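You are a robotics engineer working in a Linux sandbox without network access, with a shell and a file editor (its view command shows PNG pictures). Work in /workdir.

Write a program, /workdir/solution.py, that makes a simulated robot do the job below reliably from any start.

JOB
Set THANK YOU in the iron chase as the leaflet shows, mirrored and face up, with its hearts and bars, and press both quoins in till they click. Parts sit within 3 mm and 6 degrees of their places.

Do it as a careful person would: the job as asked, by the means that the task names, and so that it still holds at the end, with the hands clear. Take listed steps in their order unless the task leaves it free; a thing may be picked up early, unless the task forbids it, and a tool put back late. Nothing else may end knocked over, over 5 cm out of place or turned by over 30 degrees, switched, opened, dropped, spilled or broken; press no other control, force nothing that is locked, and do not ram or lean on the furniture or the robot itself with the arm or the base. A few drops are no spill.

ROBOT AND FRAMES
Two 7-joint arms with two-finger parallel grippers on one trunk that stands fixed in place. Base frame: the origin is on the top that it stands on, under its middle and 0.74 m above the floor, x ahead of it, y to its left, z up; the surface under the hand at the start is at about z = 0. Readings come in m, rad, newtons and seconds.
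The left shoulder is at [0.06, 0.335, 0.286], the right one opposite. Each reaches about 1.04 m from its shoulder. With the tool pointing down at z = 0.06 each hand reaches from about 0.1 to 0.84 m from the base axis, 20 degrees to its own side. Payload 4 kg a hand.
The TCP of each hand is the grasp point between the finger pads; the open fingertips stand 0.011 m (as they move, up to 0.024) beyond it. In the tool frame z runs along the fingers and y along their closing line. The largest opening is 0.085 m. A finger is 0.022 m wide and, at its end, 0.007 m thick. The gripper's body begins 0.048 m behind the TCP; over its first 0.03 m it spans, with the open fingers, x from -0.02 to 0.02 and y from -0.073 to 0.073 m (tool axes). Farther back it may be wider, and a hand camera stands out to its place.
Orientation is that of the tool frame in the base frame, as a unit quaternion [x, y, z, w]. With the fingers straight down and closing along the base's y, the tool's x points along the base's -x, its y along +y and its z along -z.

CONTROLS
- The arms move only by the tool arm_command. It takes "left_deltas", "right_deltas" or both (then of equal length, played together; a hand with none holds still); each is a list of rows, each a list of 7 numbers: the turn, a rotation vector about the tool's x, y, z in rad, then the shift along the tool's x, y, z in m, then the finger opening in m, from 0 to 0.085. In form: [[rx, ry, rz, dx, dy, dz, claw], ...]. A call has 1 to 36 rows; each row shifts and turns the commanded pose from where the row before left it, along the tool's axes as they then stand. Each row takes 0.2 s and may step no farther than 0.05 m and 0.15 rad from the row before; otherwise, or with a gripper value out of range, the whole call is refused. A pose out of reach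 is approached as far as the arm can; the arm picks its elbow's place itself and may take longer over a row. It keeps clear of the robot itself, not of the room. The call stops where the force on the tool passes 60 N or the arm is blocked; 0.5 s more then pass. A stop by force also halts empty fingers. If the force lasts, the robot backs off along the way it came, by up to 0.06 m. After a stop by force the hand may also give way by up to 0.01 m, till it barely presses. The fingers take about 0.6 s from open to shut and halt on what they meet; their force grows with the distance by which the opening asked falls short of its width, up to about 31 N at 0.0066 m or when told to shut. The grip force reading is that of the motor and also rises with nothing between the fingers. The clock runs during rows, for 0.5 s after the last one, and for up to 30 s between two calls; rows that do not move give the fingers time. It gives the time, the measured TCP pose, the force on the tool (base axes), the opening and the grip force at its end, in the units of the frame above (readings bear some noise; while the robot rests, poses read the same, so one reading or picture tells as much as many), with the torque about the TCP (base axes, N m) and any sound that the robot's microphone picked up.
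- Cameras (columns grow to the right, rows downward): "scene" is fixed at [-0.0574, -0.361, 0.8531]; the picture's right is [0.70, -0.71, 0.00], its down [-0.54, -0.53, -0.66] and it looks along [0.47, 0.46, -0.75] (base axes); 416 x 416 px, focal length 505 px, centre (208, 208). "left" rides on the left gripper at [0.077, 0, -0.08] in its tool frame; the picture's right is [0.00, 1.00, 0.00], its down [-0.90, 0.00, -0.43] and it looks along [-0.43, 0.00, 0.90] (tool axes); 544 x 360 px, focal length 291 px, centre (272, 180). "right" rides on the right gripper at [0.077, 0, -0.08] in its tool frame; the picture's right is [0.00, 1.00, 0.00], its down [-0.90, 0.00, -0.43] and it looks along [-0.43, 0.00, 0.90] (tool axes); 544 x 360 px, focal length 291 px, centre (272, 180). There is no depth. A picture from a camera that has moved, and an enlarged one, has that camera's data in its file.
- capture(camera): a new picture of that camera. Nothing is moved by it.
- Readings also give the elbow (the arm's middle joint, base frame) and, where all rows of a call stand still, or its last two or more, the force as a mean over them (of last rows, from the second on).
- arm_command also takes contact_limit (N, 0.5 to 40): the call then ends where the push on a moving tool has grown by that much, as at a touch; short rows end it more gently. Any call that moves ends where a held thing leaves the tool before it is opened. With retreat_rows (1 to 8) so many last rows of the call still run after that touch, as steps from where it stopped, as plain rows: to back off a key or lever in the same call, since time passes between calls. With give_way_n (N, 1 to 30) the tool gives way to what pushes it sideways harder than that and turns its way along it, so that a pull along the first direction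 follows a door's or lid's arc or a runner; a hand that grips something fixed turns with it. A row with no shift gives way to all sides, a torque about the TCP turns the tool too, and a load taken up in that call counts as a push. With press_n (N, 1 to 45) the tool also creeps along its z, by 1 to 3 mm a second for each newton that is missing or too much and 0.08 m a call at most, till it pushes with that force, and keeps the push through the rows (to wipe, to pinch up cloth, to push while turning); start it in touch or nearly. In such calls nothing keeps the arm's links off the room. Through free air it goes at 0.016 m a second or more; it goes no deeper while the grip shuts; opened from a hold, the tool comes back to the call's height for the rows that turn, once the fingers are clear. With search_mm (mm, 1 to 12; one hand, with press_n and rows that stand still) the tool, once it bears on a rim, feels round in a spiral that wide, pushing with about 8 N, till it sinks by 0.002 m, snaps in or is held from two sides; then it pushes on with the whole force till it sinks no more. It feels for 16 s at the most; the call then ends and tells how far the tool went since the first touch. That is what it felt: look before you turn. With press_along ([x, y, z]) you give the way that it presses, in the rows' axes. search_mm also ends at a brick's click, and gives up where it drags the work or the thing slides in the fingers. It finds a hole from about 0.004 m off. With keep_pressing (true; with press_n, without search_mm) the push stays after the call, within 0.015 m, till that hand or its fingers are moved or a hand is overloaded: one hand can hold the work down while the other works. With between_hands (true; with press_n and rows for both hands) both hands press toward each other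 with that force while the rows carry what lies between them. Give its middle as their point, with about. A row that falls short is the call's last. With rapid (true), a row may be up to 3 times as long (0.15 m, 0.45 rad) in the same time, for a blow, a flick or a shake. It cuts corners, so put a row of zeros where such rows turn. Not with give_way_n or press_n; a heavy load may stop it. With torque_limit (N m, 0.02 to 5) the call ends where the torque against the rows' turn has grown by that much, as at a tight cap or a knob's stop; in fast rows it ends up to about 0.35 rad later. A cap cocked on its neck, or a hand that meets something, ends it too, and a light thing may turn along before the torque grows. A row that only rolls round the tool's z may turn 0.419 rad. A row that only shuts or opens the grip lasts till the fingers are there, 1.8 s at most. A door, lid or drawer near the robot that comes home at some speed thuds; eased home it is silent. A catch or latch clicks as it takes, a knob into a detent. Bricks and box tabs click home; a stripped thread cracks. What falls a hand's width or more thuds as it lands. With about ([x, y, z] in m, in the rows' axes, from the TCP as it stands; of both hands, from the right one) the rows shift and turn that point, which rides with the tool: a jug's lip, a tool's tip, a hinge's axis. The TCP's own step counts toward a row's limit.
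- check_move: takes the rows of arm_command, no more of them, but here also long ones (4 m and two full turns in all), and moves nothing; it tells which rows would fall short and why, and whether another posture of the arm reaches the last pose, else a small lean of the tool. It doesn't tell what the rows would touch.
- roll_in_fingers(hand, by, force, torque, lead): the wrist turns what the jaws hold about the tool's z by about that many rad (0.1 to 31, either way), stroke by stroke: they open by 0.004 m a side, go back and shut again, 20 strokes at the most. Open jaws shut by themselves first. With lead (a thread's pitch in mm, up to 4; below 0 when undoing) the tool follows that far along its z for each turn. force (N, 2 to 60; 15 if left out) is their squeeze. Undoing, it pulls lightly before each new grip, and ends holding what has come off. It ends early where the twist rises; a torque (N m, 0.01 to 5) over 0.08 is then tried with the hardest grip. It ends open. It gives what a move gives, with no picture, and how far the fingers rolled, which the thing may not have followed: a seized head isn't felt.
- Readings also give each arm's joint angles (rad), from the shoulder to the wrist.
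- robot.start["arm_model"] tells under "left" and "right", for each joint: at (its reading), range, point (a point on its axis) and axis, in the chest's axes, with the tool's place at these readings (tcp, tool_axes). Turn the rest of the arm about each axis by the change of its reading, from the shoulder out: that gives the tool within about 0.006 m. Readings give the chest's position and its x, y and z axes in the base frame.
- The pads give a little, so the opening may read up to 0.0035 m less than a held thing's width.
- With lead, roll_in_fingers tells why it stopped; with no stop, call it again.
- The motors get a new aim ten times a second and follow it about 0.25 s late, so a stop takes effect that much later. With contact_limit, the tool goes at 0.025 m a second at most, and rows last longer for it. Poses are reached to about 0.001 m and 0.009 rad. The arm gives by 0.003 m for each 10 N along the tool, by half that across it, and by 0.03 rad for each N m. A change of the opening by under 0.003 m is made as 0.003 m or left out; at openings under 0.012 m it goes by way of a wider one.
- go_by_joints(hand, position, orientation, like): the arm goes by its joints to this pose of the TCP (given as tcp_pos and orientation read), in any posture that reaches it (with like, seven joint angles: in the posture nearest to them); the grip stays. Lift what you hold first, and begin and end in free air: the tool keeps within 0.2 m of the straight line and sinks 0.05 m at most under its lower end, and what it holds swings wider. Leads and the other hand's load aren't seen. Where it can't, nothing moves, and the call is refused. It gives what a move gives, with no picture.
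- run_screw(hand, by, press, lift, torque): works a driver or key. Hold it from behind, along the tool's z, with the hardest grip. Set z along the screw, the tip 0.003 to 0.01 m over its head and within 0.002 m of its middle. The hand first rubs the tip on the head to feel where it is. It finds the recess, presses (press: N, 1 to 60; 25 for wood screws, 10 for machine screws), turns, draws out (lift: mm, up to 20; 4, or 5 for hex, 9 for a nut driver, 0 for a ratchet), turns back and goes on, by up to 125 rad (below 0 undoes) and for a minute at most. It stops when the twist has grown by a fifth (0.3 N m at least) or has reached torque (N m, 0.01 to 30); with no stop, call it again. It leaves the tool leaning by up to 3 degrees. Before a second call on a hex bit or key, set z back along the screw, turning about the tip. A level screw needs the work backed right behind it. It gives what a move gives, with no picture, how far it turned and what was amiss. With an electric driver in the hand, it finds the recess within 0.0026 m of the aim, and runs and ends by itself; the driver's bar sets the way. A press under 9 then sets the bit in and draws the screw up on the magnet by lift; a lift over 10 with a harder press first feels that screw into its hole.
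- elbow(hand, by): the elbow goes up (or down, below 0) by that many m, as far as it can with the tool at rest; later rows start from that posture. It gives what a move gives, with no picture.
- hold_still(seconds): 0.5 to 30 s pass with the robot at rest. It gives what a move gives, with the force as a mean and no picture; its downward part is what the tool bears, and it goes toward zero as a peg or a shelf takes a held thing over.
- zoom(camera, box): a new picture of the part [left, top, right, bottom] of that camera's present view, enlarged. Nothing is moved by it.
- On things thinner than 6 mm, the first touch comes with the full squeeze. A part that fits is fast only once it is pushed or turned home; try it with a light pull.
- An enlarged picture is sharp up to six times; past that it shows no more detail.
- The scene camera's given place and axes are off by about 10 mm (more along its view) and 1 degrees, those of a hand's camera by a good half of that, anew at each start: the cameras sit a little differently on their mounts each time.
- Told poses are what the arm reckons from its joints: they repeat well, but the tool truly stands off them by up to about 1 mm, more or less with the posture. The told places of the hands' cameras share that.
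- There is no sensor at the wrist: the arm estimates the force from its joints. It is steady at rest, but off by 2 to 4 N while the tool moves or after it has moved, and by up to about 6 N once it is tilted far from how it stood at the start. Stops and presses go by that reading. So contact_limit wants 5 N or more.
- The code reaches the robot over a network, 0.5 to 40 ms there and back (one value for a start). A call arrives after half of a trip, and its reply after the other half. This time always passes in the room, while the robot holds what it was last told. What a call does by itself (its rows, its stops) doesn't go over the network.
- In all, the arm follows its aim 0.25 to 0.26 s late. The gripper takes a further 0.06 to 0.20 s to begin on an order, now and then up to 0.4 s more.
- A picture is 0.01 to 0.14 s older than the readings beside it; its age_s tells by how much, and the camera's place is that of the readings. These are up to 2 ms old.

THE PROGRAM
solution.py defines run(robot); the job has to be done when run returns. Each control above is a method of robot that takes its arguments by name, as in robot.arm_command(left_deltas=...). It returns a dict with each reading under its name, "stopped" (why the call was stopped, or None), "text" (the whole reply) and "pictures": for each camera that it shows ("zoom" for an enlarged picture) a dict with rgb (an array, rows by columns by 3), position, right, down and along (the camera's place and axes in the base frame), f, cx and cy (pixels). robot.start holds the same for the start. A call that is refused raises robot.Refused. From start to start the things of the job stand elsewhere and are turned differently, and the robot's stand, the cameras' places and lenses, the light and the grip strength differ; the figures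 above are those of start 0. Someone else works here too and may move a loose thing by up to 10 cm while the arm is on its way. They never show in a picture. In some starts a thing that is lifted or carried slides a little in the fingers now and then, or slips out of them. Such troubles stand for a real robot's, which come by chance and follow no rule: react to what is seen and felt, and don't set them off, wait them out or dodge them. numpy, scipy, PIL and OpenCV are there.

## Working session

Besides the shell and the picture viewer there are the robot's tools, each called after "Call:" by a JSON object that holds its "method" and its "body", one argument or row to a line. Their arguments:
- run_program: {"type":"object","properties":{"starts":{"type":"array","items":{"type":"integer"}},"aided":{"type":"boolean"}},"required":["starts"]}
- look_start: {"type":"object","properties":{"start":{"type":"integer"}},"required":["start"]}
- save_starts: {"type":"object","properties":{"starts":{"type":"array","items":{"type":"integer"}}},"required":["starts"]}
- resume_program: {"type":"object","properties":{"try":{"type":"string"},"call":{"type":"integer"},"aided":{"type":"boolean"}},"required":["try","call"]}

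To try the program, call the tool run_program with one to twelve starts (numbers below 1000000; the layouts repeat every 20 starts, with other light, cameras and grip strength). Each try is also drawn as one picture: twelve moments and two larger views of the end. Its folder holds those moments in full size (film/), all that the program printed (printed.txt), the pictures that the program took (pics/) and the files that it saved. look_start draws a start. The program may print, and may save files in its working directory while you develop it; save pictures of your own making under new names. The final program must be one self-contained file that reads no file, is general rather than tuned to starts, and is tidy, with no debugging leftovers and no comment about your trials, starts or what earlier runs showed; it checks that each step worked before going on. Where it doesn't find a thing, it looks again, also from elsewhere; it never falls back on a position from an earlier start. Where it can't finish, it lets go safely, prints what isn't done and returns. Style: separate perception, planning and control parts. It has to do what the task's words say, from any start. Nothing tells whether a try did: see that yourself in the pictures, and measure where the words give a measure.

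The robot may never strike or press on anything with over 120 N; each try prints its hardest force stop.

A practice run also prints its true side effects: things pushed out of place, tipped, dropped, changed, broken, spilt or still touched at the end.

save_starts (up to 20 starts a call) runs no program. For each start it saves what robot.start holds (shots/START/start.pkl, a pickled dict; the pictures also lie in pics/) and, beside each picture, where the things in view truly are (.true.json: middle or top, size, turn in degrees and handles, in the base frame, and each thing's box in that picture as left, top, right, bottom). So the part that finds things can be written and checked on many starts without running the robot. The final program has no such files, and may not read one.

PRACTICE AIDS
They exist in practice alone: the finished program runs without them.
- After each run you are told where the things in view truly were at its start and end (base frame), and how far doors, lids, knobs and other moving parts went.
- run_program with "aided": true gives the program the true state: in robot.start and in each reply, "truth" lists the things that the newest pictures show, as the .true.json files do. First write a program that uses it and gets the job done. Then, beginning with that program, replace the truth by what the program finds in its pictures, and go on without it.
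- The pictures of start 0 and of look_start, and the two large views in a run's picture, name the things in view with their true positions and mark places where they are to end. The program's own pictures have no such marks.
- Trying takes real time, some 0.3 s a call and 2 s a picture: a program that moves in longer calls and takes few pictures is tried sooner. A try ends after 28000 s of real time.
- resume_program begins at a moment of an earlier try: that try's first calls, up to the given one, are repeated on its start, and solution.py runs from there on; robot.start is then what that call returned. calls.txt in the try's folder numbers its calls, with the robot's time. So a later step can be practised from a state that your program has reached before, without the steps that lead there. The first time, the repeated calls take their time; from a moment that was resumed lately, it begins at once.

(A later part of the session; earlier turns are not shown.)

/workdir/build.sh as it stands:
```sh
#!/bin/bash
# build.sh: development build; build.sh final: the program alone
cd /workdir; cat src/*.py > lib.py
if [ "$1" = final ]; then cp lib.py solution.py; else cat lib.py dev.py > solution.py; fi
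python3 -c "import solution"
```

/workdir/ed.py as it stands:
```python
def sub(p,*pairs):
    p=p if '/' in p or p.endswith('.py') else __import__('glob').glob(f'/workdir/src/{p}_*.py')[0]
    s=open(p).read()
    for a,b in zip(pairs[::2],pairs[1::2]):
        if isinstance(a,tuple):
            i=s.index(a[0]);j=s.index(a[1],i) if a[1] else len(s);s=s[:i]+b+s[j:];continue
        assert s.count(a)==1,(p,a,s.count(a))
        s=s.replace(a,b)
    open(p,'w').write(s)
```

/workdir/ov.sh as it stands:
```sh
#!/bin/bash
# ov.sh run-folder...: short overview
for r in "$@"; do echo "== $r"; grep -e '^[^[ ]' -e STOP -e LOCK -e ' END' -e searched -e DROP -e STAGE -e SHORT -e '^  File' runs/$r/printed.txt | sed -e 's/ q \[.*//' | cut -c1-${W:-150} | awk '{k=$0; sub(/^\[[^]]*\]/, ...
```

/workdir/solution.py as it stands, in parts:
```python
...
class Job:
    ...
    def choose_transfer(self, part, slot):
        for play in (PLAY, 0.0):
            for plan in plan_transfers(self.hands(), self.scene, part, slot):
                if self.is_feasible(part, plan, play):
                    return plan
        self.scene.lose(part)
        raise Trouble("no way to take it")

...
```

Call:
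{"method": "run_program", "body": {
  "starts": [64,66,70,84,86,90],
  "aided": true
}}

```text
start 64: the program ran to its end; ended at 1035 s after 787 calls; force stops 0; side effects: none; picture: runs/043_start64/film.png
truly, at the start (base frame, m): letter k block middle [0.618, 0.305, 0.012], turned 107.0 degrees; letter n block middle [0.217, 0.229, 0.012], turned -85.0 degrees; letter a block middle [0.167, 0.234, 0.012], turned -153.0 degrees; letter h block middle [0.224, 0.068, 0.012], turned 159.0 degrees; letter t block middle [0.503, 0.089, 0.012], turned -16.0 degrees; heart block middle [0.569, 0.479, 0.012], turned 8.0 degrees; letter u block middle [0.575, 0.278, 0.012], turned -178.0 degrees; letter o block middle [0.365, 0.357, 0.017], turned -58.0 degrees; letter y block middle [0.247, 0.124, 0.012], turned 72.0 degrees; heart block middle [0.176, 0.284, 0.012], turned -105.0 degrees; long bar middle [0.399, -0.191, 0.013], turned -122.0 degrees; long bar middle [0.282, -0.068, 0.008], turned 110.0 degrees; side bar middle [0.218, -0.388, 0.008], turned -74.0 degrees; short steel quoin middle [0.476, -0.281, 0.015], turned -78.0 degrees; long brass quoin middle [0.4, -0.426, 0.01], turned 152.0 degrees; type forme leaflet middle [0.632, 0.022, 0.133], turned -91.0 degrees
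truly, at the end (base frame, m): letter k block middle [0.435, 0.08, 0.02], turned -90.0 degrees; letter n block middle [0.435, 0.059, 0.02], turned -90.0 degrees; letter a block middle [0.435, 0.038, 0.02], turned -90.0 degrees; letter h block middle [0.435, 0.017, 0.02], turned -90.0 degrees; letter t block middle [0.435, -0.003, 0.02], turned -90.0 degrees; heart block middle [0.398, -0.003, 0.02], turned -90.0 degrees; letter u block middle [0.398, 0.061, 0.02], turned -90.0 degrees; letter o block middle [0.398, 0.04, 0.02], turned -90.0 degrees; letter y block middle [0.398, 0.017, 0.02], turned -90.0 degrees; heart block middle [0.398, 0.08, 0.02], turned -90.0 degrees; long bar middle [0.379, 0.039, 0.016], turned -90.0 degrees; long bar middle [0.416, 0.039, 0.016], turned -90.0 degrees; side bar middle [0.41, -0.018, 0.016], turned -180.0 degrees; short steel quoin middle [0.41, -0.037, 0.018], turned -90.0 degrees; long brass quoin middle [0.36, 0.038, 0.018], turned -90.0 degrees; letter r block middle [0.388, 0.317, 0.017], turned -94.0 degrees
                                                                                                                                                                                                                                                                                                                                                                                                                                                                                                                                                                                                                                                                                                                                                                                                                                                                                                                                                                                                                                                                                                                                                                                                                                                                                                                                                                            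                                                                                                                                                                                                                                                                                                                                                                                                                                                                                                                                                                                                                                                                                                                                                                                                                                                                                                                                                                                                                                                                                                                                                                                                                      .

start 66: the program ran to its end; ended at 1268 s after 919 calls; force stops 0; side effects: none; picture: runs/043_start66/film.png
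truly, at the start (base frame, m): letter n block middle [0.285, -0.05, 0.012], turned -130.0 degrees; letter a block middle [0.566, 0.215, 0.012], turned 12.0 degrees; letter h block middle [0.432, 0.41, 0.012], turned -86.0 degrees; letter t block middle [0.493, -0.047, 0.012], turned 12.0 degrees; heart block middle [0.534, 0.385, 0.012], turned -42.0 degrees; letter u block middle [0.439, 0.202, 0.017], turned 119.0 degrees; letter o block middle [0.199, 0.065, 0.012], turned -33.0 degrees; letter y block middle [0.289, 0.023, 0.012], turned -120.0 degrees; heart block middle [0.332, 0.208, 0.017], turned -41.0 degrees; long bar middle [0.329, -0.479, 0.008], turned -39.0 degrees; long bar middle [0.339, -0.244, 0.013], turned 34.0 degrees; side bar middle [0.453, -0.371, 0.013], turned -8.0 degrees; short steel quoin middle [0.207, -0.093, 0.01], turned -125.0 degrees; long brass quoin middle [0.15, -0.336, 0.01], turned 138.0 degrees; type forme leaflet middle [0.639, -0.03, 0.133], turned -90.0 degrees; letter r block middle [0.388, 0.267, 0.017], turned -94.0 degrees
truly, at the end (base frame, m): letter k block middle [0.435, 0.029, 0.02], turned -90.0 degrees; letter n block middle [0.435, 0.009, 0.02], turned -90.0 degrees; letter a block middle [0.435, -0.012, 0.02], turned -90.0 degrees; letter h block middle [0.435, -0.034, 0.02], turned -90.0 degrees; letter t block middle [0.435, -0.053, 0.02], turned -90.0 degrees; heart block middle [0.398, -0.053, 0.02], turned -90.0 degrees; letter u block middle [0.398, 0.011, 0.02], turned -90.0 degrees; letter o block middle [0.398, -0.011, 0.02], turned -90.0 degrees; letter y block middle [0.398, -0.033, 0.02], turned -90.0 degrees; heart block middle [0.398, 0.03, 0.02], turned -90.0 degrees; long bar middle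 [0.379, -0.011, 0.016], turned -90.0 degrees; long bar middle [0.416, -0.011, 0.016], turned -90.0 degrees; side bar middle [0.41, -0.068, 0.016], turned 0.0 degrees; short steel quoin middle [0.41, -0.087, 0.018], turned -90.0 degrees; long brass quoin middle [0.36, -0.012, 0.018], turned 90.0 degrees; axle nut middle [0.388, 0.541, 0.012], turned -90.0 degrees
                                                                                                                                                                                                                                                                                                                                                                                                                                                                                                                                                                                                                                                                                                                                                                                                                                                                                                                                                                                                                                                                                                                                                                                                                                                                                                                                                                                                                                                                                                                                                                                                                                                                                                                                                                                                                                                                                                                                                                                                                                                                                                                  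                                                                                                                                                                                                                                                                                                                                                                                                                                                                                .

start 70: the program ran to its end; ended at 920 s after 708 calls; force stops 0; side effects: none; picture: runs/043_start70/film.png
truly, at the start (base frame, m): letter k block middle [0.54, 0.232, 0.012], turned -33.0 degrees; letter n block middle [0.2, 0.179, 0.012], turned -12.0 degrees; letter a block middle [0.262, 0.084, 0.017], turned 8.0 degrees; letter h block middle [0.282, 0.166, 0.017], turned -147.0 degrees; letter t block middle [0.238, -0.059, 0.012], turned 146.0 degrees; heart block middle [0.202, -0.105, 0.012], turned -76.0 degrees; letter u block middle [0.134, -0.157, 0.012], turned 87.0 degrees; letter o block middle [0.33, 0.255, 0.017], turned -116.0 degrees; letter y block middle [0.456, -0.012, 0.012], turned 136.0 degrees; heart block middle [0.395, 0.342, 0.012], turned 154.0 degrees; long bar middle [0.528, -0.433, 0.008], turned -109.0 degrees; long bar middle [0.382, -0.391, 0.013], turned 148.0 degrees; side bar middle [0.437, -0.25, 0.008], turned 171.0 degrees; long brass quoin middle [0.261, -0.307, 0.015], turned -25.0 degrees; type forme leaflet middle [0.592, -0.151, 0.133], turned -89.0 degrees; axle nut middle [0.338, 0.441, 0.012], turned -90.0 degrees
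truly, at the end (base frame, m): letter k block middle [0.385, -0.07, 0.02], turned -90.0 degrees; letter n block middle [0.385, -0.091, 0.02], turned -90.0 degrees; letter a block middle [0.385, -0.112, 0.02], turned -90.0 degrees; letter h block middle [0.385, -0.133, 0.02], turned -90.0 degrees; letter t block middle [0.385, -0.153, 0.02], turned -90.0 degrees; heart block middle [0.348, -0.07, 0.02], turned -90.0 degrees; letter u block middle [0.348, -0.089, 0.02], turned -90.0 degrees; letter o block middle [0.348, -0.111, 0.02], turned -90.0 degrees; letter y block middle [0.348, -0.132, 0.02], turned -90.0 degrees; heart block middle [0.348, -0.152, 0.02], turned -90.0 degrees; long bar middle [0.329, -0.111, 0.016], turned -90.0 degrees; long bar middle [0.366, -0.111, 0.016], turned 90.0 degrees; side bar middle [0.361, -0.168, 0.016], turned -180.0 degrees; short steel quoin middle [0.36, -0.187, 0.018], turned -90.0 degrees; long brass quoin middle [0.31, -0.112, 0.018], turned -89.0 degrees; axle nut middle [0.338, 0.441, 0.012], turned -90.0 degrees
                                                                                                                                                                                                                                                                                                                                                                                                                                                                                                                                                                                                                                                                                                                                                                                                                                                                                                                                                                                                                                                                                                                                                                                                                                                                                                                                                                      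                                                                                                                                                                                                                                                                                                                                                                                                                                                                                                                                                                                                                                                                                                                                                                                                                                                                                                                                                                                                                                                                                                                                                                                                                            .

start 84: the program ran to its end; ended at 908 s after 704 calls; force stops 0; side effects: none; picture: runs/043_start84/film.png
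truly, at the start (base frame, m): letter k block middle [0.618, 0.305, 0.012], turned 107.0 degrees; letter n block middle [0.217, 0.229, 0.012], turned -85.0 degrees; letter a block middle [0.167, 0.234, 0.012], turned -153.0 degrees; letter h block middle [0.224, 0.068, 0.012], turned 159.0 degrees; letter t block middle [0.503, 0.089, 0.012], turned -16.0 degrees; heart block middle [0.569, 0.479, 0.012], turned 8.0 degrees; letter u block middle [0.575, 0.278, 0.012], turned -178.0 degrees; letter o block middle [0.365, 0.357, 0.017], turned -58.0 degrees; letter y block middle [0.247, 0.124, 0.012], turned 72.0 degrees; heart block middle [0.176, 0.284, 0.012], turned -105.0 degrees; long bar middle [0.399, -0.191, 0.013], turned -122.0 degrees; long bar middle [0.282, -0.068, 0.008], turned 110.0 degrees; side bar middle [0.218, -0.388, 0.008], turned -74.0 degrees; short steel quoin middle [0.476, -0.281, 0.015], turned -78.0 degrees; long brass quoin middle [0.4, -0.426, 0.01], turned 152.0 degrees; letter e block middle [0.456, 0.29, 0.017], turned -86.0 degrees
truly, at the end (base frame, m): letter k block middle [0.435, 0.08, 0.02], turned -90.0 degrees; letter n block middle [0.435, 0.059, 0.02], turned -90.0 degrees; letter a block middle [0.435, 0.038, 0.02], turned -90.0 degrees; letter h block middle [0.435, 0.017, 0.02], turned -90.0 degrees; letter t block middle [0.435, -0.003, 0.02], turned -90.0 degrees; heart block middle [0.398, -0.003, 0.02], turned -90.0 degrees; letter u block middle [0.398, 0.061, 0.02], turned -90.0 degrees; letter o block middle [0.398, 0.039, 0.02], turned -90.0 degrees; letter y block middle [0.398, 0.017, 0.02], turned -90.0 degrees; heart block middle [0.398, 0.08, 0.02], turned -90.0 degrees; long bar middle [0.379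, 0.039, 0.016], turned -90.0 degrees; long bar middle [0.416, 0.039, 0.016], turned -90.0 degrees; side bar middle [0.41, -0.018, 0.016], turned 0.0 degrees; short steel quoin middle [0.41, -0.037, 0.018], turned -90.0 degrees; long brass quoin middle [0.36, 0.038, 0.018], turned -90.0 degrees; letter r block middle [0.388, 0.317, 0.017], turned -94.0 degrees
                                                                                                                                                                                                                                                                                                                                                                                                                                                                                                                                                                                                                                                                                                                                                                                                                                                                                                                                                                                                                                                                                                                                                                                                                                                                                                                                                                                                                                                                                                                                                                                                                                                                                                                                                                                                                                                                                                                                                                                                                                                                                                                     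                                                                                                                                                                                                                                                                                                                                                                                                                                                                             .

start 86: the program ran to its end; ended at 929 s after 690 calls; force stops 0; side effects: none; picture: runs/043_start86/film.png
truly, at the start (base frame, m): letter k block middle [0.294, 0.07, 0.012], turned -104.0 degrees; letter n block middle [0.285, -0.05, 0.012], turned -130.0 degrees; letter a block middle [0.566, 0.215, 0.012], turned 12.0 degrees; letter h block middle [0.431, 0.41, 0.012], turned -86.0 degrees; letter t block middle [0.493, -0.047, 0.012], turned 12.0 degrees; heart block middle [0.534, 0.385, 0.012], turned -42.0 degrees; letter u block middle [0.439, 0.202, 0.017], turned 119.0 degrees; letter o block middle [0.199, 0.065, 0.012], turned -33.0 degrees; letter y block middle [0.289, 0.023, 0.012], turned -120.0 degrees; heart block middle [0.332, 0.208, 0.017], turned -41.0 degrees; long bar middle [0.329, -0.478, 0.008], turned -39.0 degrees; long bar middle [0.339, -0.244, 0.013], turned 34.0 degrees; side bar middle [0.453, -0.371, 0.013], turned -8.0 degrees; short steel quoin middle [0.207, -0.093, 0.01], turned -125.0 degrees; long brass quoin middle [0.15, -0.336, 0.01], turned 138.0 degrees; type forme leaflet middle [0.639, -0.03, 0.133], turned -90.0 degrees
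truly, at the end (base frame, m): letter k block middle [0.435, 0.03, 0.02], turned -90.0 degrees; letter n block middle [0.435, 0.009, 0.02], turned -90.0 degrees; letter a block middle [0.435, -0.012, 0.02], turned -90.0 degrees; letter h block middle [0.435, -0.033, 0.02], turned -90.0 degrees; letter t block middle [0.435, -0.053, 0.02], turned -90.0 degrees; heart block middle [0.398, -0.053, 0.02], turned -89.0 degrees; letter u block middle [0.398, 0.011, 0.02], turned -90.0 degrees; letter o block middle [0.398, -0.011, 0.02], turned 90.0 degrees; letter y block middle [0.398, -0.033, 0.02], turned -90.0 degrees; heart block middle [0.398, 0.03, 0.02], turned -90.0 degrees; long bar middle [0.379, -0.012, 0.016], turned -89.0 degrees; long bar middle [0.416, -0.011, 0.016], turned -90.0 degrees; side bar middle [0.41, -0.068, 0.016], turned 1.0 degrees; short steel quoin middle [0.41, -0.087, 0.018], turned -90.0 degrees; long brass quoin middle [0.36, -0.012, 0.018], turned 90.0 degrees; axle nut middle [0.388, 0.541, 0.012], turned -90.0 degrees
                                                                                                                                                                                                                                                                                                                                                                                                                                                                                                                                                                                                                                                                                                                                                                                                                                                                                                                                                                                                                                                                                                                                                                                                                                                                                                                                                                               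                                                                                                                                                                                                                                                                                                                                                                                                                                                                                                                                                                                                                                                                                                                                                                                                                                                                                                                                                                                                                                                                                                                                                                                                                   .

start 90: the program ran to its end; ended at 991 s after 754 calls; force stops 0; side effects: none; picture: runs/043_start90/film.png
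truly, at the start (base frame, m): letter k block middle [0.54, 0.232, 0.012], turned -33.0 degrees; letter n block middle [0.2, 0.179, 0.012], turned -12.0 degrees; letter a block middle [0.262, 0.084, 0.017], turned 8.0 degrees; letter h block middle [0.282, 0.166, 0.017], turned -147.0 degrees; letter t block middle [0.238, -0.059, 0.012], turned 146.0 degrees; heart block middle [0.202, -0.105, 0.012], turned -76.0 degrees; letter u block middle [0.134, -0.157, 0.012], turned 87.0 degrees; letter o block middle [0.33, 0.255, 0.017], turned -116.0 degrees; letter y block middle [0.456, -0.012, 0.012], turned 135.0 degrees; heart block middle [0.395, 0.342, 0.012], turned 154.0 degrees; long bar middle [0.527, -0.433, 0.008], turned -109.0 degrees; long bar middle [0.382, -0.391, 0.013], turned 148.0 degrees; side bar middle [0.437, -0.25, 0.008], turned 171.0 degrees; short steel quoin middle [0.072, -0.215, 0.01], turned 156.0 degrees; long brass quoin middle [0.261, -0.307, 0.015], turned -25.0 degrees; type forme leaflet middle [0.592, -0.151, 0.133], turned -89.0 degrees
truly, at the end (base frame, m): letter k block middle [0.385, -0.071, 0.02], turned -90.0 degrees; letter n block middle [0.385, -0.091, 0.02], turned -90.0 degrees; letter a block middle [0.385, -0.112, 0.02], turned -90.0 degrees; letter h block middle [0.385, -0.134, 0.02], turned -90.0 degrees; letter t block middle [0.385, -0.153, 0.02], turned -90.0 degrees; heart block middle [0.348, -0.07, 0.02], turned -90.0 degrees; letter u block middle [0.348, -0.089, 0.02], turned -90.0 degrees; letter o block middle [0.348, -0.111, 0.02], turned -90.0 degrees; letter y block middle [0.348, -0.133, 0.02], turned -90.0 degrees; heart block middle [0.348, -0.153, 0.02], turned -90.0 degrees; long bar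 middle [0.329, -0.111, 0.016], turned -90.0 degrees; long bar middle [0.366, -0.111, 0.016], turned 90.0 degrees; side bar middle [0.36, -0.168, 0.016], turned -180.0 degrees; short steel quoin middle [0.36, -0.187, 0.018], turned -90.0 degrees; long brass quoin middle [0.31, -0.112, 0.018], turned -90.0 degrees; handle block middle [0.398, 0.573, 0.036], turned -90.0 degrees
                                                                                                                                                                                                                                                                                                                                                                                                                                                                                                                                                                                                                                                                                                                                                                                                                                                                                                                                                                                                                                                                                                                                                                                                                                                                                                                                                                                                                                                                                                                                                                                                                                                                                                                                                                                                                                                                                                                                                                                                                                                                                                    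                                                                                                                                                                                                                                                                                                                                                                                                                                                                                              .
```

```bash
cd /workdir && md5sum solution.py && ./ov.sh $(ls runs | grep ^043)
```

```text
99f30d3a18cdf29b367ecfe215a00b85  solution.py
== 043_start64
fill A: it is not where it was
[198 230s] searched A A 0.90 [195. 148.  13.]
fill long bar: the fingers met something on their way down
[388 481s]   plan left STAGE [450.  210.   10.6] c11.7 lean 0
[395 490s]   plan left STAGE [450.  210.   10.6] c10.9 lean 0
[525 668s] STOP stopped in row 10 (left hand): the held thing left the tool; the commanded pose is now the
fill heart: stopped in row 10 (left hand): the held thing left the tool; the commanded pose is now the measured one
[546 697s] searched heart heart 0.92 [593. 327.  11.]
[549 709s]   plan right STAGE [210.   -0.   10.6] c3.0 lean 50
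[556 717s]   plan right STAGE [210.   -0.   10.6] c2.3 lean 50
fill side bar: it is not where it was
[652 853s]   plan right STAGE [210.  -30.    7.4] c12.2 lean 30
[658 859s]   plan right STAGE [210.  -30.    7.4] c12.1 lean 30
fill side bar: it met something on its way down
[778 1024s] LOCK brass quoin True
[782 1030s] LOCK steel quoin True
The forme is set and both quoins have clicked.
[787 1035s] END cpu 124
== 043_start66
[184 206s]   plan left STAGE [ 450.  -210.    10.6] c11.3 lean 10
[191 220s]   plan left STAGE [ 450.  -210.    10.6] c11.1 lean 10
fill long bar: the grip missed
[326 410s] searched long bar long bar 0.95 [ 377. -290.   10.]
[407 527s] STOP stopped in row 13 (right hand): the held thing left the tool; the commanded pose is now th
fill U: stopped in row 13 (right hand): the held thing left the tool; the commanded pose is now the measured one
[426 553s] searched U U 1.03 [371. 147.  15.]
[429 566s]   plan left STAGE [ 360.  -210.    10.6] c2.9 lean 40
[436 574s]   plan left STAGE [ 360.  -210.    10.6] c2.2 lean 40
[442 593s] STOP stopped in row 29 (left hand): the held thing left the tool; the commanded pose is now the
fill U: stopped in row 29 (left hand): the held thing left the tool; the commanded pose is now the measured one
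[463 619s] searched U U 1.00 [ 381. -183.   18.]
[466 646s]   plan left STAGE [ 390.  -240.    12.7] c5.3 lean 50
[473 653s]   plan left STAGE [ 240.  -210.    12.7] c5.0 lean 50
[486 692s]   plan left STAGE [ 240.  -210.    10.6] c1.4 lean 50
[493 704s]   plan left STAGE [ 240.  -210.    10.6] c1.2 lean 50
[731 1042s] SHORT ["right hand out of reach, approached as far as the arm can: row 2 (row 2: the arm would meet the robot's body; short by 0.005 m and
[742 1049s]   plan right STAGE [ 450. -240.   10.] c12.9 lean 40
[762 1066s]   plan right STAGE [ 450. -240.   10.] c12.8 lean 40
fill brass quoin: it met something on its way down
[804 1128s] SHORT ["right hand out of reach, approached as far as the arm can: row 2 (row 2: the arm would meet the robot's body; short by 0.004 m and
[817 1135s]   plan right STAGE [ 450. -240.   10.] c13.1 lean 40
[830 1150s]   plan right STAGE [ 450. -240.   10.] c13.0 lean 40
[910 1257s] LOCK brass quoin True
[914 1263s] LOCK steel quoin True
The forme is set and both quoins have clicked.
[919 1268s] END cpu 188
== 043_start70
fill K: it is not where it was
[133 140s] searched K K 1.08 [592. 230.  12.]
[199 222s] searched N N 0.84 [200. 176.  13.]
[666 862s]   plan left STAGE [ 180. -210.   10.] c13.6 lean 20
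[699 908s] LOCK brass quoin True
[703 914s] LOCK steel quoin True
The forme is set and both quoins have clicked.
[708 920s] END cpu 101
== 043_start84
fill long bar: the fingers met something on their way down
[382 470s]   plan left STAGE [450.  210.   10.6] c11.8 lean 10
[389 478s]   plan left STAGE [450.  210.   10.6] c11.0 lean 10
[589 756s]   plan left STAGE [ 330.  -210.     7.4] c12.2 lean 10
[695 897s] LOCK brass quoin True
[699 903s] LOCK steel quoin True
The forme is set and both quoins have clicked.
[704 908s] END cpu 91
== 043_start86
[180 213s]   plan left STAGE [ 450.  -210.    10.6] c11.3 lean 10
[187 226s]   plan left STAGE [ 450.  -210.    10.6] c11.1 lean 10
[592 799s]   plan right STAGE [ 420. -240.   10.] c13.3 lean 40
[605 814s]   plan right STAGE [ 420. -240.   10.] c12.6 lean 40
[681 918s] LOCK brass quoin True
[685 924s] LOCK steel quoin True
The forme is set and both quoins have clicked.
[690 929s] END cpu 99
== 043_start90
[174 179s] searched N N 0.86 [200. 177.  13.]
[618 792s]   plan left STAGE [180.  -0.  10.] c13.5 lean 10
f brass quoin: it did not click
[656 856s]   plan left STAGE [180.  -0.  10.] c11.8 lean 10
[663 866s]   plan left STAGE [180.  -0.  10.] c11.7 lean 10
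[676 887s]   plan left STAGE [330.  90.  10.] c11.4 lean 0
[683 895s]   plan left STAGE [330.  90.  10.] c11.6 lean 0
[745 979s] LOCK brass quoin True
[749 985s] LOCK steel quoin True
The forme is set and both quoins have clicked.
[754 991s] END cpu 110
```

```bash
cd /workdir && awk -F'[][ ]' '($2>=575 && $2<=750) || /^[a-z]/' runs/043_start90/printed.txt | sed -e 's/ q \[.*//' | cut -c1-170 | awk '!/CHECK/ || ++n%6==1' | head -90
```

```text
[576 742s]     feel 0.7 [-0.3  0.6 -0. ] F [ 0.3  1.4 -0.8]
[577 744s]     feel 2.1 [-2.1  0.1  0.2] F [-1.9  0.9 -1. ]
[581 751s]     feel 0.9 [-0.7 -0.4  0.3] F [-0.5  0.7  0.3]
[582 753s]     feel 1.0 [-0.  -1.  -0.1] F [-0.2 -1.1 -1.1]
[584 755s]     push side bar
[587 757s]   chase 13 side bar least 0.75 worst 0.6 err [ 0.8  0.5 -0.6] -0.3 tilt 0
[590 762s]   plan left final c1.7 lean 0
[596 770s]   locate brass quoin 0.91 [ 262. -307.   15.] err [ 0.9 -0.3 -0. ] -0.3 tilt 0
[597 770s]   plan left final c1.1 lean 0
[600 775s]     feel 1.0 [-0.8 -0.5  0.1] F [-0.7  0.2 -0.3]
[601 776s]     took brass quoin 0.4
[604 781s]   held 0.92 moved [-0.3  0.6 -0. ] 0.0 err [0.5 1.2 0.4] -0.3 tilt 0
[606 784s]     feel 5.2 [-0.1 -1.3  5. ] F [-0.8  1.2 -0.9]
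[608 787s]     push brass quoin
[611 789s]   chase 14 brass quoin least 0.58 worst 2.1 err [ 0.7 -0.4 -1. ] -0.0 tilt 0
[611 789s]     push brass quoin
[614 790s]   chase 14 brass quoin least 0.66 worst 2.1 err [ 0.7 -0.4 -1. ] -0.1 tilt 0
[614 790s]     push brass quoin
[617 792s]   chase 14 brass quoin least 0.65 worst 2.1 err [ 0.7 -0.3 -1. ] -0.1 tilt 0
[618 792s]   plan left STAGE [180.  -0.  10.] c13.5 lean 10
[624 807s]   locate steel quoin 0.81 [  73. -217.   10.] err [ 1.  -1.7 -0. ] -1.0 tilt 0
[625 807s]   plan left final c5.0 lean 10
[631 818s]   locate steel quoin 0.84 [  74. -216.   10.] err [ 1.8 -1.  -0. ] -0.5 tilt 0
[632 818s]   plan left final c4.3 lean 10
[635 824s]     feel 0.8 [ 0.5 -0.6  0.1] F [-0.5  0.3  0.7]
[636 825s]     took steel quoin 0.3
[639 831s]   held 0.72 moved [ 0.5 -0.2  0. ] 0.0 err [0.1 1.1 0.3] -0.3 tilt 0
[641 835s]     feel 5.4 [0.6 0.3 5.3] F [-0.9  0.7 -0.8]
[643 837s]     push steel quoin
[646 839s]   chase 15 steel quoin least 0.66 worst 2.0 err [ 0.5 -0.9 -1. ] 0.2 tilt 0
[650 846s]     feel 20.1 [ 0.1 -0.2 20.1] F [-0.3  0.8 -0.7]
[652 850s]     feel 20.0 [ 0.3  1.1 20. ] F [-0.8  2.1  1.4]
[654 855s]     feel 19.7 [-0.4 -0.4 19.7] F [-0.5  0.6  0.5]
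f brass quoin: it did not click
[656 856s]   plan left STAGE [180.  -0.  10.] c11.8 lean 10
[662 866s]   locate brass quoin 0.87 [ 311. -115.   18.] err [-0.1 -0.  -0. ] -0.3 tilt 0
[663 866s]   plan left STAGE [180.  -0.  10.] c11.7 lean 10
[666 874s]     feel 0.9 [ 0.4  0.4 -0.7] F [ 0.4 -0.6  0.7]
[667 875s]     took brass quoin 0.4
[670 879s]   held 0.73 moved [-0.2  0.5  0. ] 0.0 err [ 0.6  1.2 -0.1] -0.2 tilt 0
[672 883s]     feel 4.2 [-0.8 -0.   4.1] F [-0.2 -0.4 -1. ]
[676 887s]   plan left STAGE [330.  90.  10.] c11.4 lean 0
[682 895s]   locate steel quoin 0.91 [ 361. -187.   18.] err [ 1.   0.2 -1. ] 0.1 tilt 0
[683 895s]   plan left STAGE [330.  90.  10.] c11.6 lean 0
[686 904s]     feel 0.5 [-0.1 -0.2  0.5] F [ 0.   0.5 -0.4]
[687 905s]     took steel quoin 0.3
[690 910s]   held 0.66 moved [-0.1  0.1  0. ] 0.0 err [ 0.3  1.2 -2. ] 0.1 tilt 0
[693 915s]     feel 7.8 [-0.1  0.6  7.8] F [0.  1.  0.5]
[697 918s]   plan left final c1.1 lean 0
[703 924s]   locate brass quoin 0.83 [180.  -1.  10.] err [ 1. -0. -0.] -0.0 tilt 0
[704 924s]   plan left final c1.0 lean 0
[707 930s]     feel 0.4 [-0.2 -0.4  0. ] F [0.  0.4 0. ]
[708 932s]     took brass quoin 0.4
[711 936s]   held 0.89 moved [ 0.  -0.4  0. ] 0.0 err [ 0.8  0.5 -0.4] -0.0 tilt 0
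[713 940s]     feel 5.2 [0.2 1.2 5.1] F [-0.5  1.3 -0.3]
[715 942s]     push brass quoin
[718 944s]   chase 14 brass quoin least 0.81 worst 0.4 err [ 0.6 -0.3 -1. ] -0.2 tilt 0
[719 944s]   plan left final c0.3 lean 0
[725 951s]   locate steel quoin 0.86 [330.  90.  15.] err [0.5 0.1 0. ] 0.1 tilt 0
[726 951s]   plan left final c0.2 lean 0
[729 956s]     feel 0.7 [-0.2  0.4 -0.5] F [ 0.3 -0.2  0.2]
[730 958s]     took steel quoin 0.3
[733 963s]   held 0.66 moved [-0.  0. -0.] 0.0 err [0.3 0.5 0.2] 0.1 tilt 0
[735 967s]     feel 5.2 [ 0.4 -0.3  5.2] F [ 0.2  0.9 -0.5]
[737 969s]     push steel quoin
[740 971s]   chase 15 steel quoin least 0.67 worst 1.1 err [ 0.4 -0.9 -1. ] -0.5 tilt 0
[744 978s] HEARD snap
[744 978s]     feel 20.4 [ 0.  -0.3 20.4] F [ 0.  -0.1 -0.1]
[745 979s] LOCK brass quoin True
[748 984s] HEARD snap
[748 984s]     feel 20.4 [ 0.3  0.2 20.4] F [-0.2  1.7  0.7]
[749 985s] LOCK steel quoin True
```

```bash
cd /workdir && awk -F'[][ ]' '($2>=636 && $2<=720) || /^fill side/' runs/043_start64/printed.txt | sed -e 's/ q \[.*//' | cut -c1-170 | grep -v CHECK| head -40; echo; awk -F'[][ ]' '($2>=720 && $2<=880) || /^fill brass/' runs/043_start66/printed.txt | sed -e 's/ q \[.*//' | cut -c1-150 | grep -v CHECK | head -50
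```

```text
[636 837s]   chase 12 long bar least 0.89 worst 2.5 err [ 1.3  2.5 -0.6] 0.2 tilt 0
[638 841s]     feel 1.0 [-0.1 -0.3  0.9] F [-0.9  0.7 -1. ]
[639 843s]     feel 3.0 [ 0.4 -3.  -0.5] F [-0.9 -1.7 -0.8]
[641 845s]     push heart
[644 846s]   chase 12 long bar least 0.74 worst 0.5 err [ 0.9  2.4 -0.6] 0.0 tilt 0
[645 846s]   plan right final c2.4 lean 10
[651 853s]   locate side bar 0.15 [320.  96.  18.] NOTHING THERE
fill side bar: it is not where it was
[652 853s]   plan right STAGE [210.  -30.    7.4] c12.2 lean 30
[657 859s]   locate side bar 0.89 [ 222. -388.    7.] err [ 3.7  0.4 -0.6] 0.0 tilt 0
[658 859s]   plan right STAGE [210.  -30.    7.4] c12.1 lean 30
[661 865s]     feel 1.0 [ 0.9 -0.2 -0.4] F [-2.1  1.1 -2. ]
[662 866s]     took side bar 0.1
[665 872s]   held 1.02 moved [-0.2  0.3 -0. ] 0.0 err [ 2.6 -0.4 -0.3] 0.3 tilt 0
[667 876s]     feel 4.1 [ 0.6 -0.5  4. ] F [-1.7  0.6  1. ]
[671 880s]   plan right final c1.2 lean 0
[677 885s]   locate side bar 0.75 [210. -29.   7.] err [ 2.   0.6 -0.6] -0.1 tilt 0
[678 885s]   plan right final c1.2 lean 0
[681 891s]     feel 0.5 [ 0.4 -0.1  0.3] F [-1.2 -0.7 -1.3]
[682 892s]     took side bar 0.1
[685 898s]   held 0.71 moved [0.2 0.  0. ] 0.0 err [ 0.7  0.3 -0.2] 0.6 tilt 0
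[688 902s]     feel 17.5 [ 0.6  0.9 17.5] F [-0.2 -2.5 -0.4]
[691 906s]   held 0.57 moved [-0. -0. -0.] 0.0 err [ 1.2 -0.8 -0.7] -0.1 tilt 0
[693 910s]     feel 4.0 [0.5 0.4 4. ] F [-1.7  0.3  2.1]
fill side bar: it met something on its way down
[697 914s]   plan right final c1.3 lean 0
[703 923s]   locate side bar 0.97 [210. -28.   7.] err [ 1.   0.6 -0.6] -0.0 tilt 0
[704 923s]   plan right final c1.1 lean 0
[707 929s]     feel 0.6 [ 0.5 -0.2 -0.2] F [-1.6 -0.5 -1.1]
[708 930s]     took side bar 0.1
[711 936s]   held 0.67 moved [ 0.4 -0.2 -0. ] 0.0 err [1.6 0.3 0.3] 0.1 tilt 1
[713 939s]     feel 4.0 [0.7 0.1 3.9] F [-1.2 -0.4  0.6]
[718 947s]     feel 0.4 [ 0.1 -0.1 -0.4] F [-0.8  0.  -1.7]
[719 948s]     feel 1.3 [-1.3 -0.1 -0. ] F [-4.9 -0.6 -0.5]

[726 1036s]   plan right final c5.1 lean 50
[731 1042s] SHORT ["right hand out of reach, approached as far as the arm can: row 2 (row 2: the arm would meet the robot's body; short by 0.005 m and
[732 1042s]   locate brass quoin 0.73 [ 151. -335.   10.] err [ 1.4  0.9 -0. ] 0.6 tilt 0
[742 1049s]   plan right STAGE [ 450. -240.   10.] c12.9 lean 40
[748 1056s]   locate brass quoin 0.89 [ 150. -336.   10.] err [-0.1  0.3 -0. ] 0.5 tilt 0
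[762 1066s]   plan right STAGE [ 450. -240.   10.] c12.8 lean 40
[765 1075s]     feel 0.3 [-0.   0.  -0.3] F [-1.  -0.4 -0.6]
[766 1076s]     took brass quoin 0.5
[769 1083s]   held 0.45 moved [-0.  0.  0.] 0.0 err [1.4 2.4 3.3] -0.1 tilt 2
[772 1087s]     feel 12.3 [ 0.1  0.1 12.3] F [-0.5  0.4 -0.2]
[775 1091s]     feel 11.6 [-0.1 -0.5 11.6] F [-0.7  0.3 -0.4]
[778 1095s]     feel 11.8 [ 0.2  0.3 11.8] F [-0.5  0.  -0.3]
[781 1098s]     feel 11.7 [-0.2 -0.2 11.7] F [-0.8  1.2 -0.7]
[784 1102s]     feel 11.9 [ 0.1  0.7 11.9] F [0.3 0.3 0.3]
[787 1109s]   held 0.64 moved [1.3 0.  0. ] 0.0 err [ 2.4 -0.3  1.8] 0.4 tilt 1
[789 1113s]     feel 6.2 [ 0.6 -0.9  6.1] F [-1.   0.  -0.1]
fill brass quoin: it met something on its way down
[799 1123s]   plan right final c5.0 lean 50
[804 1128s] SHORT ["right hand out of reach, approached as far as the arm can: row 2 (row 2: the arm would meet the robot's body; short by 0.004 m and
[805 1128s]   locate brass quoin 0.77 [ 149. -336.   10.] err [ 0.9  0.6 -0. ] 0.2 tilt 0
[817 1135s]   plan right STAGE [ 450. -240.   10.] c13.1 lean 40
[823 1142s]   locate brass quoin 0.82 [ 148. -336.   10.] err [-0.1  1.4 -0. ] 0.3 tilt 0
[830 1150s]   plan right STAGE [ 450. -240.   10.] c13.0 lean 40
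[835 1156s]   locate brass quoin 0.84 [ 148. -336.   10.] err [-0.1  1.2 -0. ] 0.4 tilt 0
[842 1165s]   plan right STAGE [ 450. -240.   10.] c13.0 lean 40
[845 1173s]     feel 0.5 [ 0.4  0.2 -0. ] F [-1.  -0.7  0.3]
[846 1174s]     took brass quoin 0.5
[849 1181s]   held 0.80 moved [-0.4 -0.5  0. ] 0.0 err [ 1.   1.5 -0.1] 0.9 tilt 0
[852 1186s]     feel 9.1 [0.3 0.1 9.1] F [ 0.1  0.4 -0.2]
[856 1190s]   plan right final c0.4 lean 0
[862 1197s]   locate brass quoin 0.91 [ 449. -239.   15.] err [-0.2  1.9  0. ] 0.3 tilt 0
[863 1197s]   plan right final c0.3 lean 0
[866 1202s]     feel 0.7 [ 0.  -0.6  0.1] F [-0.4 -0.1  1.4]
[867 1204s]     took brass quoin 0.3
[870 1211s]   held 0.87 moved [1.  0.4 0. ] 0.0 err [ 1.2  0.8 -0.4] 0.1 tilt 0
[872 1215s]     feel 5.5 [0.8 0.1 5.4] F [1.2 1.3 2.6]
[874 1218s]     push brass quoin
[877 1219s]   chase 14 brass quoin least 0.86 worst 1.0 err [-1.   1.3 -1. ] 0.1 tilt 0
[878 1219s]   plan right final c0.8 lean 10
```

```bash
cd /workdir && sed -n 684,690p runs/043_start64/calls.txt && cat > ex11.py <<'EOF'

def run(robot):
    from PIL import Image
    r=robot.hold_still(seconds=1.0)
    print(r['right_tcp_pos'],r['right_orientation'],r['right_contact_force'],r['right_torque'],r['right_gripper_width'])
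    a=robot.capture(camera='right');
    for t in a.get('truth') or []:
        if t['name'] in ('side bar','long bar','letter t block','heart block'): print(t['name'],t['centre'],t['yaw'],t['tilt'])
    b=robot.zoom(camera='scene',box=[150,90,290,230])
    R=Rotation.from_quat(r['right_orientation']).as_matrix()
    for k in range(3):
        r=robot.arm_command(right_deltas=[[0,0,0,*(R.T@[0,0,-0.0015]).tolist(),0.063]]+[[0,0,0,0,0,0,0.063]]*3)
        print(r['right_tcp_pos'],r['right_contact_force'],r['right_torque'],r['right_gripper_width'])
EOF
cat lib.py ex11.py > solution.py
```

```text
684 898.0 s arm_command
685 898.0 s zoom
686 898.9 s arm_command
687 900.7 s arm_command
688 901.8 s arm_command
689 903.4 s arm_command
690 906.5 s arm_command
```

Call:
{"method": "resume_program", "body": {
  "try": "043_start64",
  "call": 688,
  "aided": true
}}

```text
start 64: the program ran to its end; ended at 907 s after 6 calls; force stops 0; side effects: forme t is still touched; forme side is still touched; picture: runs/044_start64/film.png
truly, at the start (base frame, m): letter k block middle [0.618, 0.305, 0.012], turned 107.0 degrees; letter n block middle [0.217, 0.229, 0.012], turned -85.0 degrees; letter a block middle [0.167, 0.234, 0.012], turned -153.0 degrees; letter h block middle [0.224, 0.068, 0.012], turned 159.0 degrees; letter t block middle [0.503, 0.089, 0.012], turned -16.0 degrees; heart block middle [0.569, 0.479, 0.012], turned 8.0 degrees; letter u block middle [0.575, 0.278, 0.012], turned -178.0 degrees; letter o block middle [0.365, 0.357, 0.017], turned -58.0 degrees; letter y block middle [0.247, 0.124, 0.012], turned 72.0 degrees; heart block middle [0.176, 0.284, 0.012], turned -105.0 degrees; long bar middle [0.399, -0.191, 0.013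], turned -122.0 degrees; long bar middle [0.282, -0.068, 0.008], turned 110.0 degrees; side bar middle [0.218, -0.388, 0.008], turned -74.0 degrees; short steel quoin middle [0.476, -0.281, 0.015], turned -78.0 degrees; long brass quoin middle [0.4, -0.426, 0.01], turned 152.0 degrees; type forme leaflet middle [0.632, 0.022, 0.133], turned -91.0 degrees
truly, at the end (base frame, m): letter k block middle [0.435, 0.08, 0.02], turned -90.0 degrees; letter n block middle [0.435, 0.059, 0.02], turned -90.0 degrees; letter a block middle [0.435, 0.038, 0.02], turned -90.0 degrees; letter h block middle [0.435, 0.016, 0.02], turned -90.0 degrees; letter t block middle [0.435, -0.003, 0.02], turned -90.0 degrees; heart block middle [0.397, -0.002, 0.02], turned -90.0 degrees; letter u block middle [0.398, 0.061, 0.02], turned -90.0 degrees; letter o block middle [0.398, 0.04, 0.02], turned -90.0 degrees; letter y block middle [0.398, 0.018, 0.02], turned -90.0 degrees; heart block middle [0.398, 0.08, 0.02], turned -90.0 degrees; long bar middle [0.379, 0.038, 0.016], turned -90.0 degrees; long bar middle [0.416, 0.038, 0.016], turned -90.0 degrees; side bar middle [0.402, -0.023, 0.029], turned 0.0 degrees; long brass quoin middle [0.4, -0.426, 0.01], turned 152.0 degrees; type forme leaflet middle [0.632, 0.022, 0.133], turned -91.0 degrees; bar tray middle [0.388, -0.25, 0.005], turned -90.0 degrees
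[0.4011, -0.0226, 0.0433] [0.706, 0.708, 0.002, 0.001] [0.1, -1.8, -2.2] [0.17, -0.08, 0.07] 0.0749
letter t block [0.435, -0.003, 0.02] -90.0 0
heart block [0.397, -0.002, 0.02] -90.0 0
heart block [0.398, 0.08, 0.02] -90.0 0
long bar [0.379, 0.038, 0.016] -90.0 0
long bar [0.416, 0.038, 0.016] -90.0 0
side bar [0.401, -0.023, 0.029] 0.0 0
[0.4013, -0.0223, 0.0431] [-0.9, -2.3, 1.5] [0.16, -0.22, 0.06] 0.0749
[0.4015, -0.0221, 0.0429] [-1.0, -2.5, 3.5] [0.14, -0.24, 0.05] 0.0749
[0.4018, -0.0219, 0.0425] [-1.4, -3.2, 5.4] [0.21, -0.31, 0.02] 0.0749
```

```bash
cd /workdir && python3 - <<'EOF'
from ed import sub
sub('g','''    def choose_transfer(self, part, slot):
''','''    def choose_transfer(self, part, slot):
        """The best transfer that is feasible with play; failing that, without."""
''')
EOF
./build.sh final && rm -rf src_v7 && cp -r src src_v7 && cp solution.py final_v7.py && md5sum solution.py && awk 'length>120' solution.py | wc -l && python3 -m pyflakes solution.py 2>&1 | head; grep -n -i -E "truth|pickle|open\(|debug|trial|TODO" solution.py
```

```text
a7b6a87f5ea45a0af337bc376ee1cf60  solution.py
0
python3.13: No module named pyflakes
```

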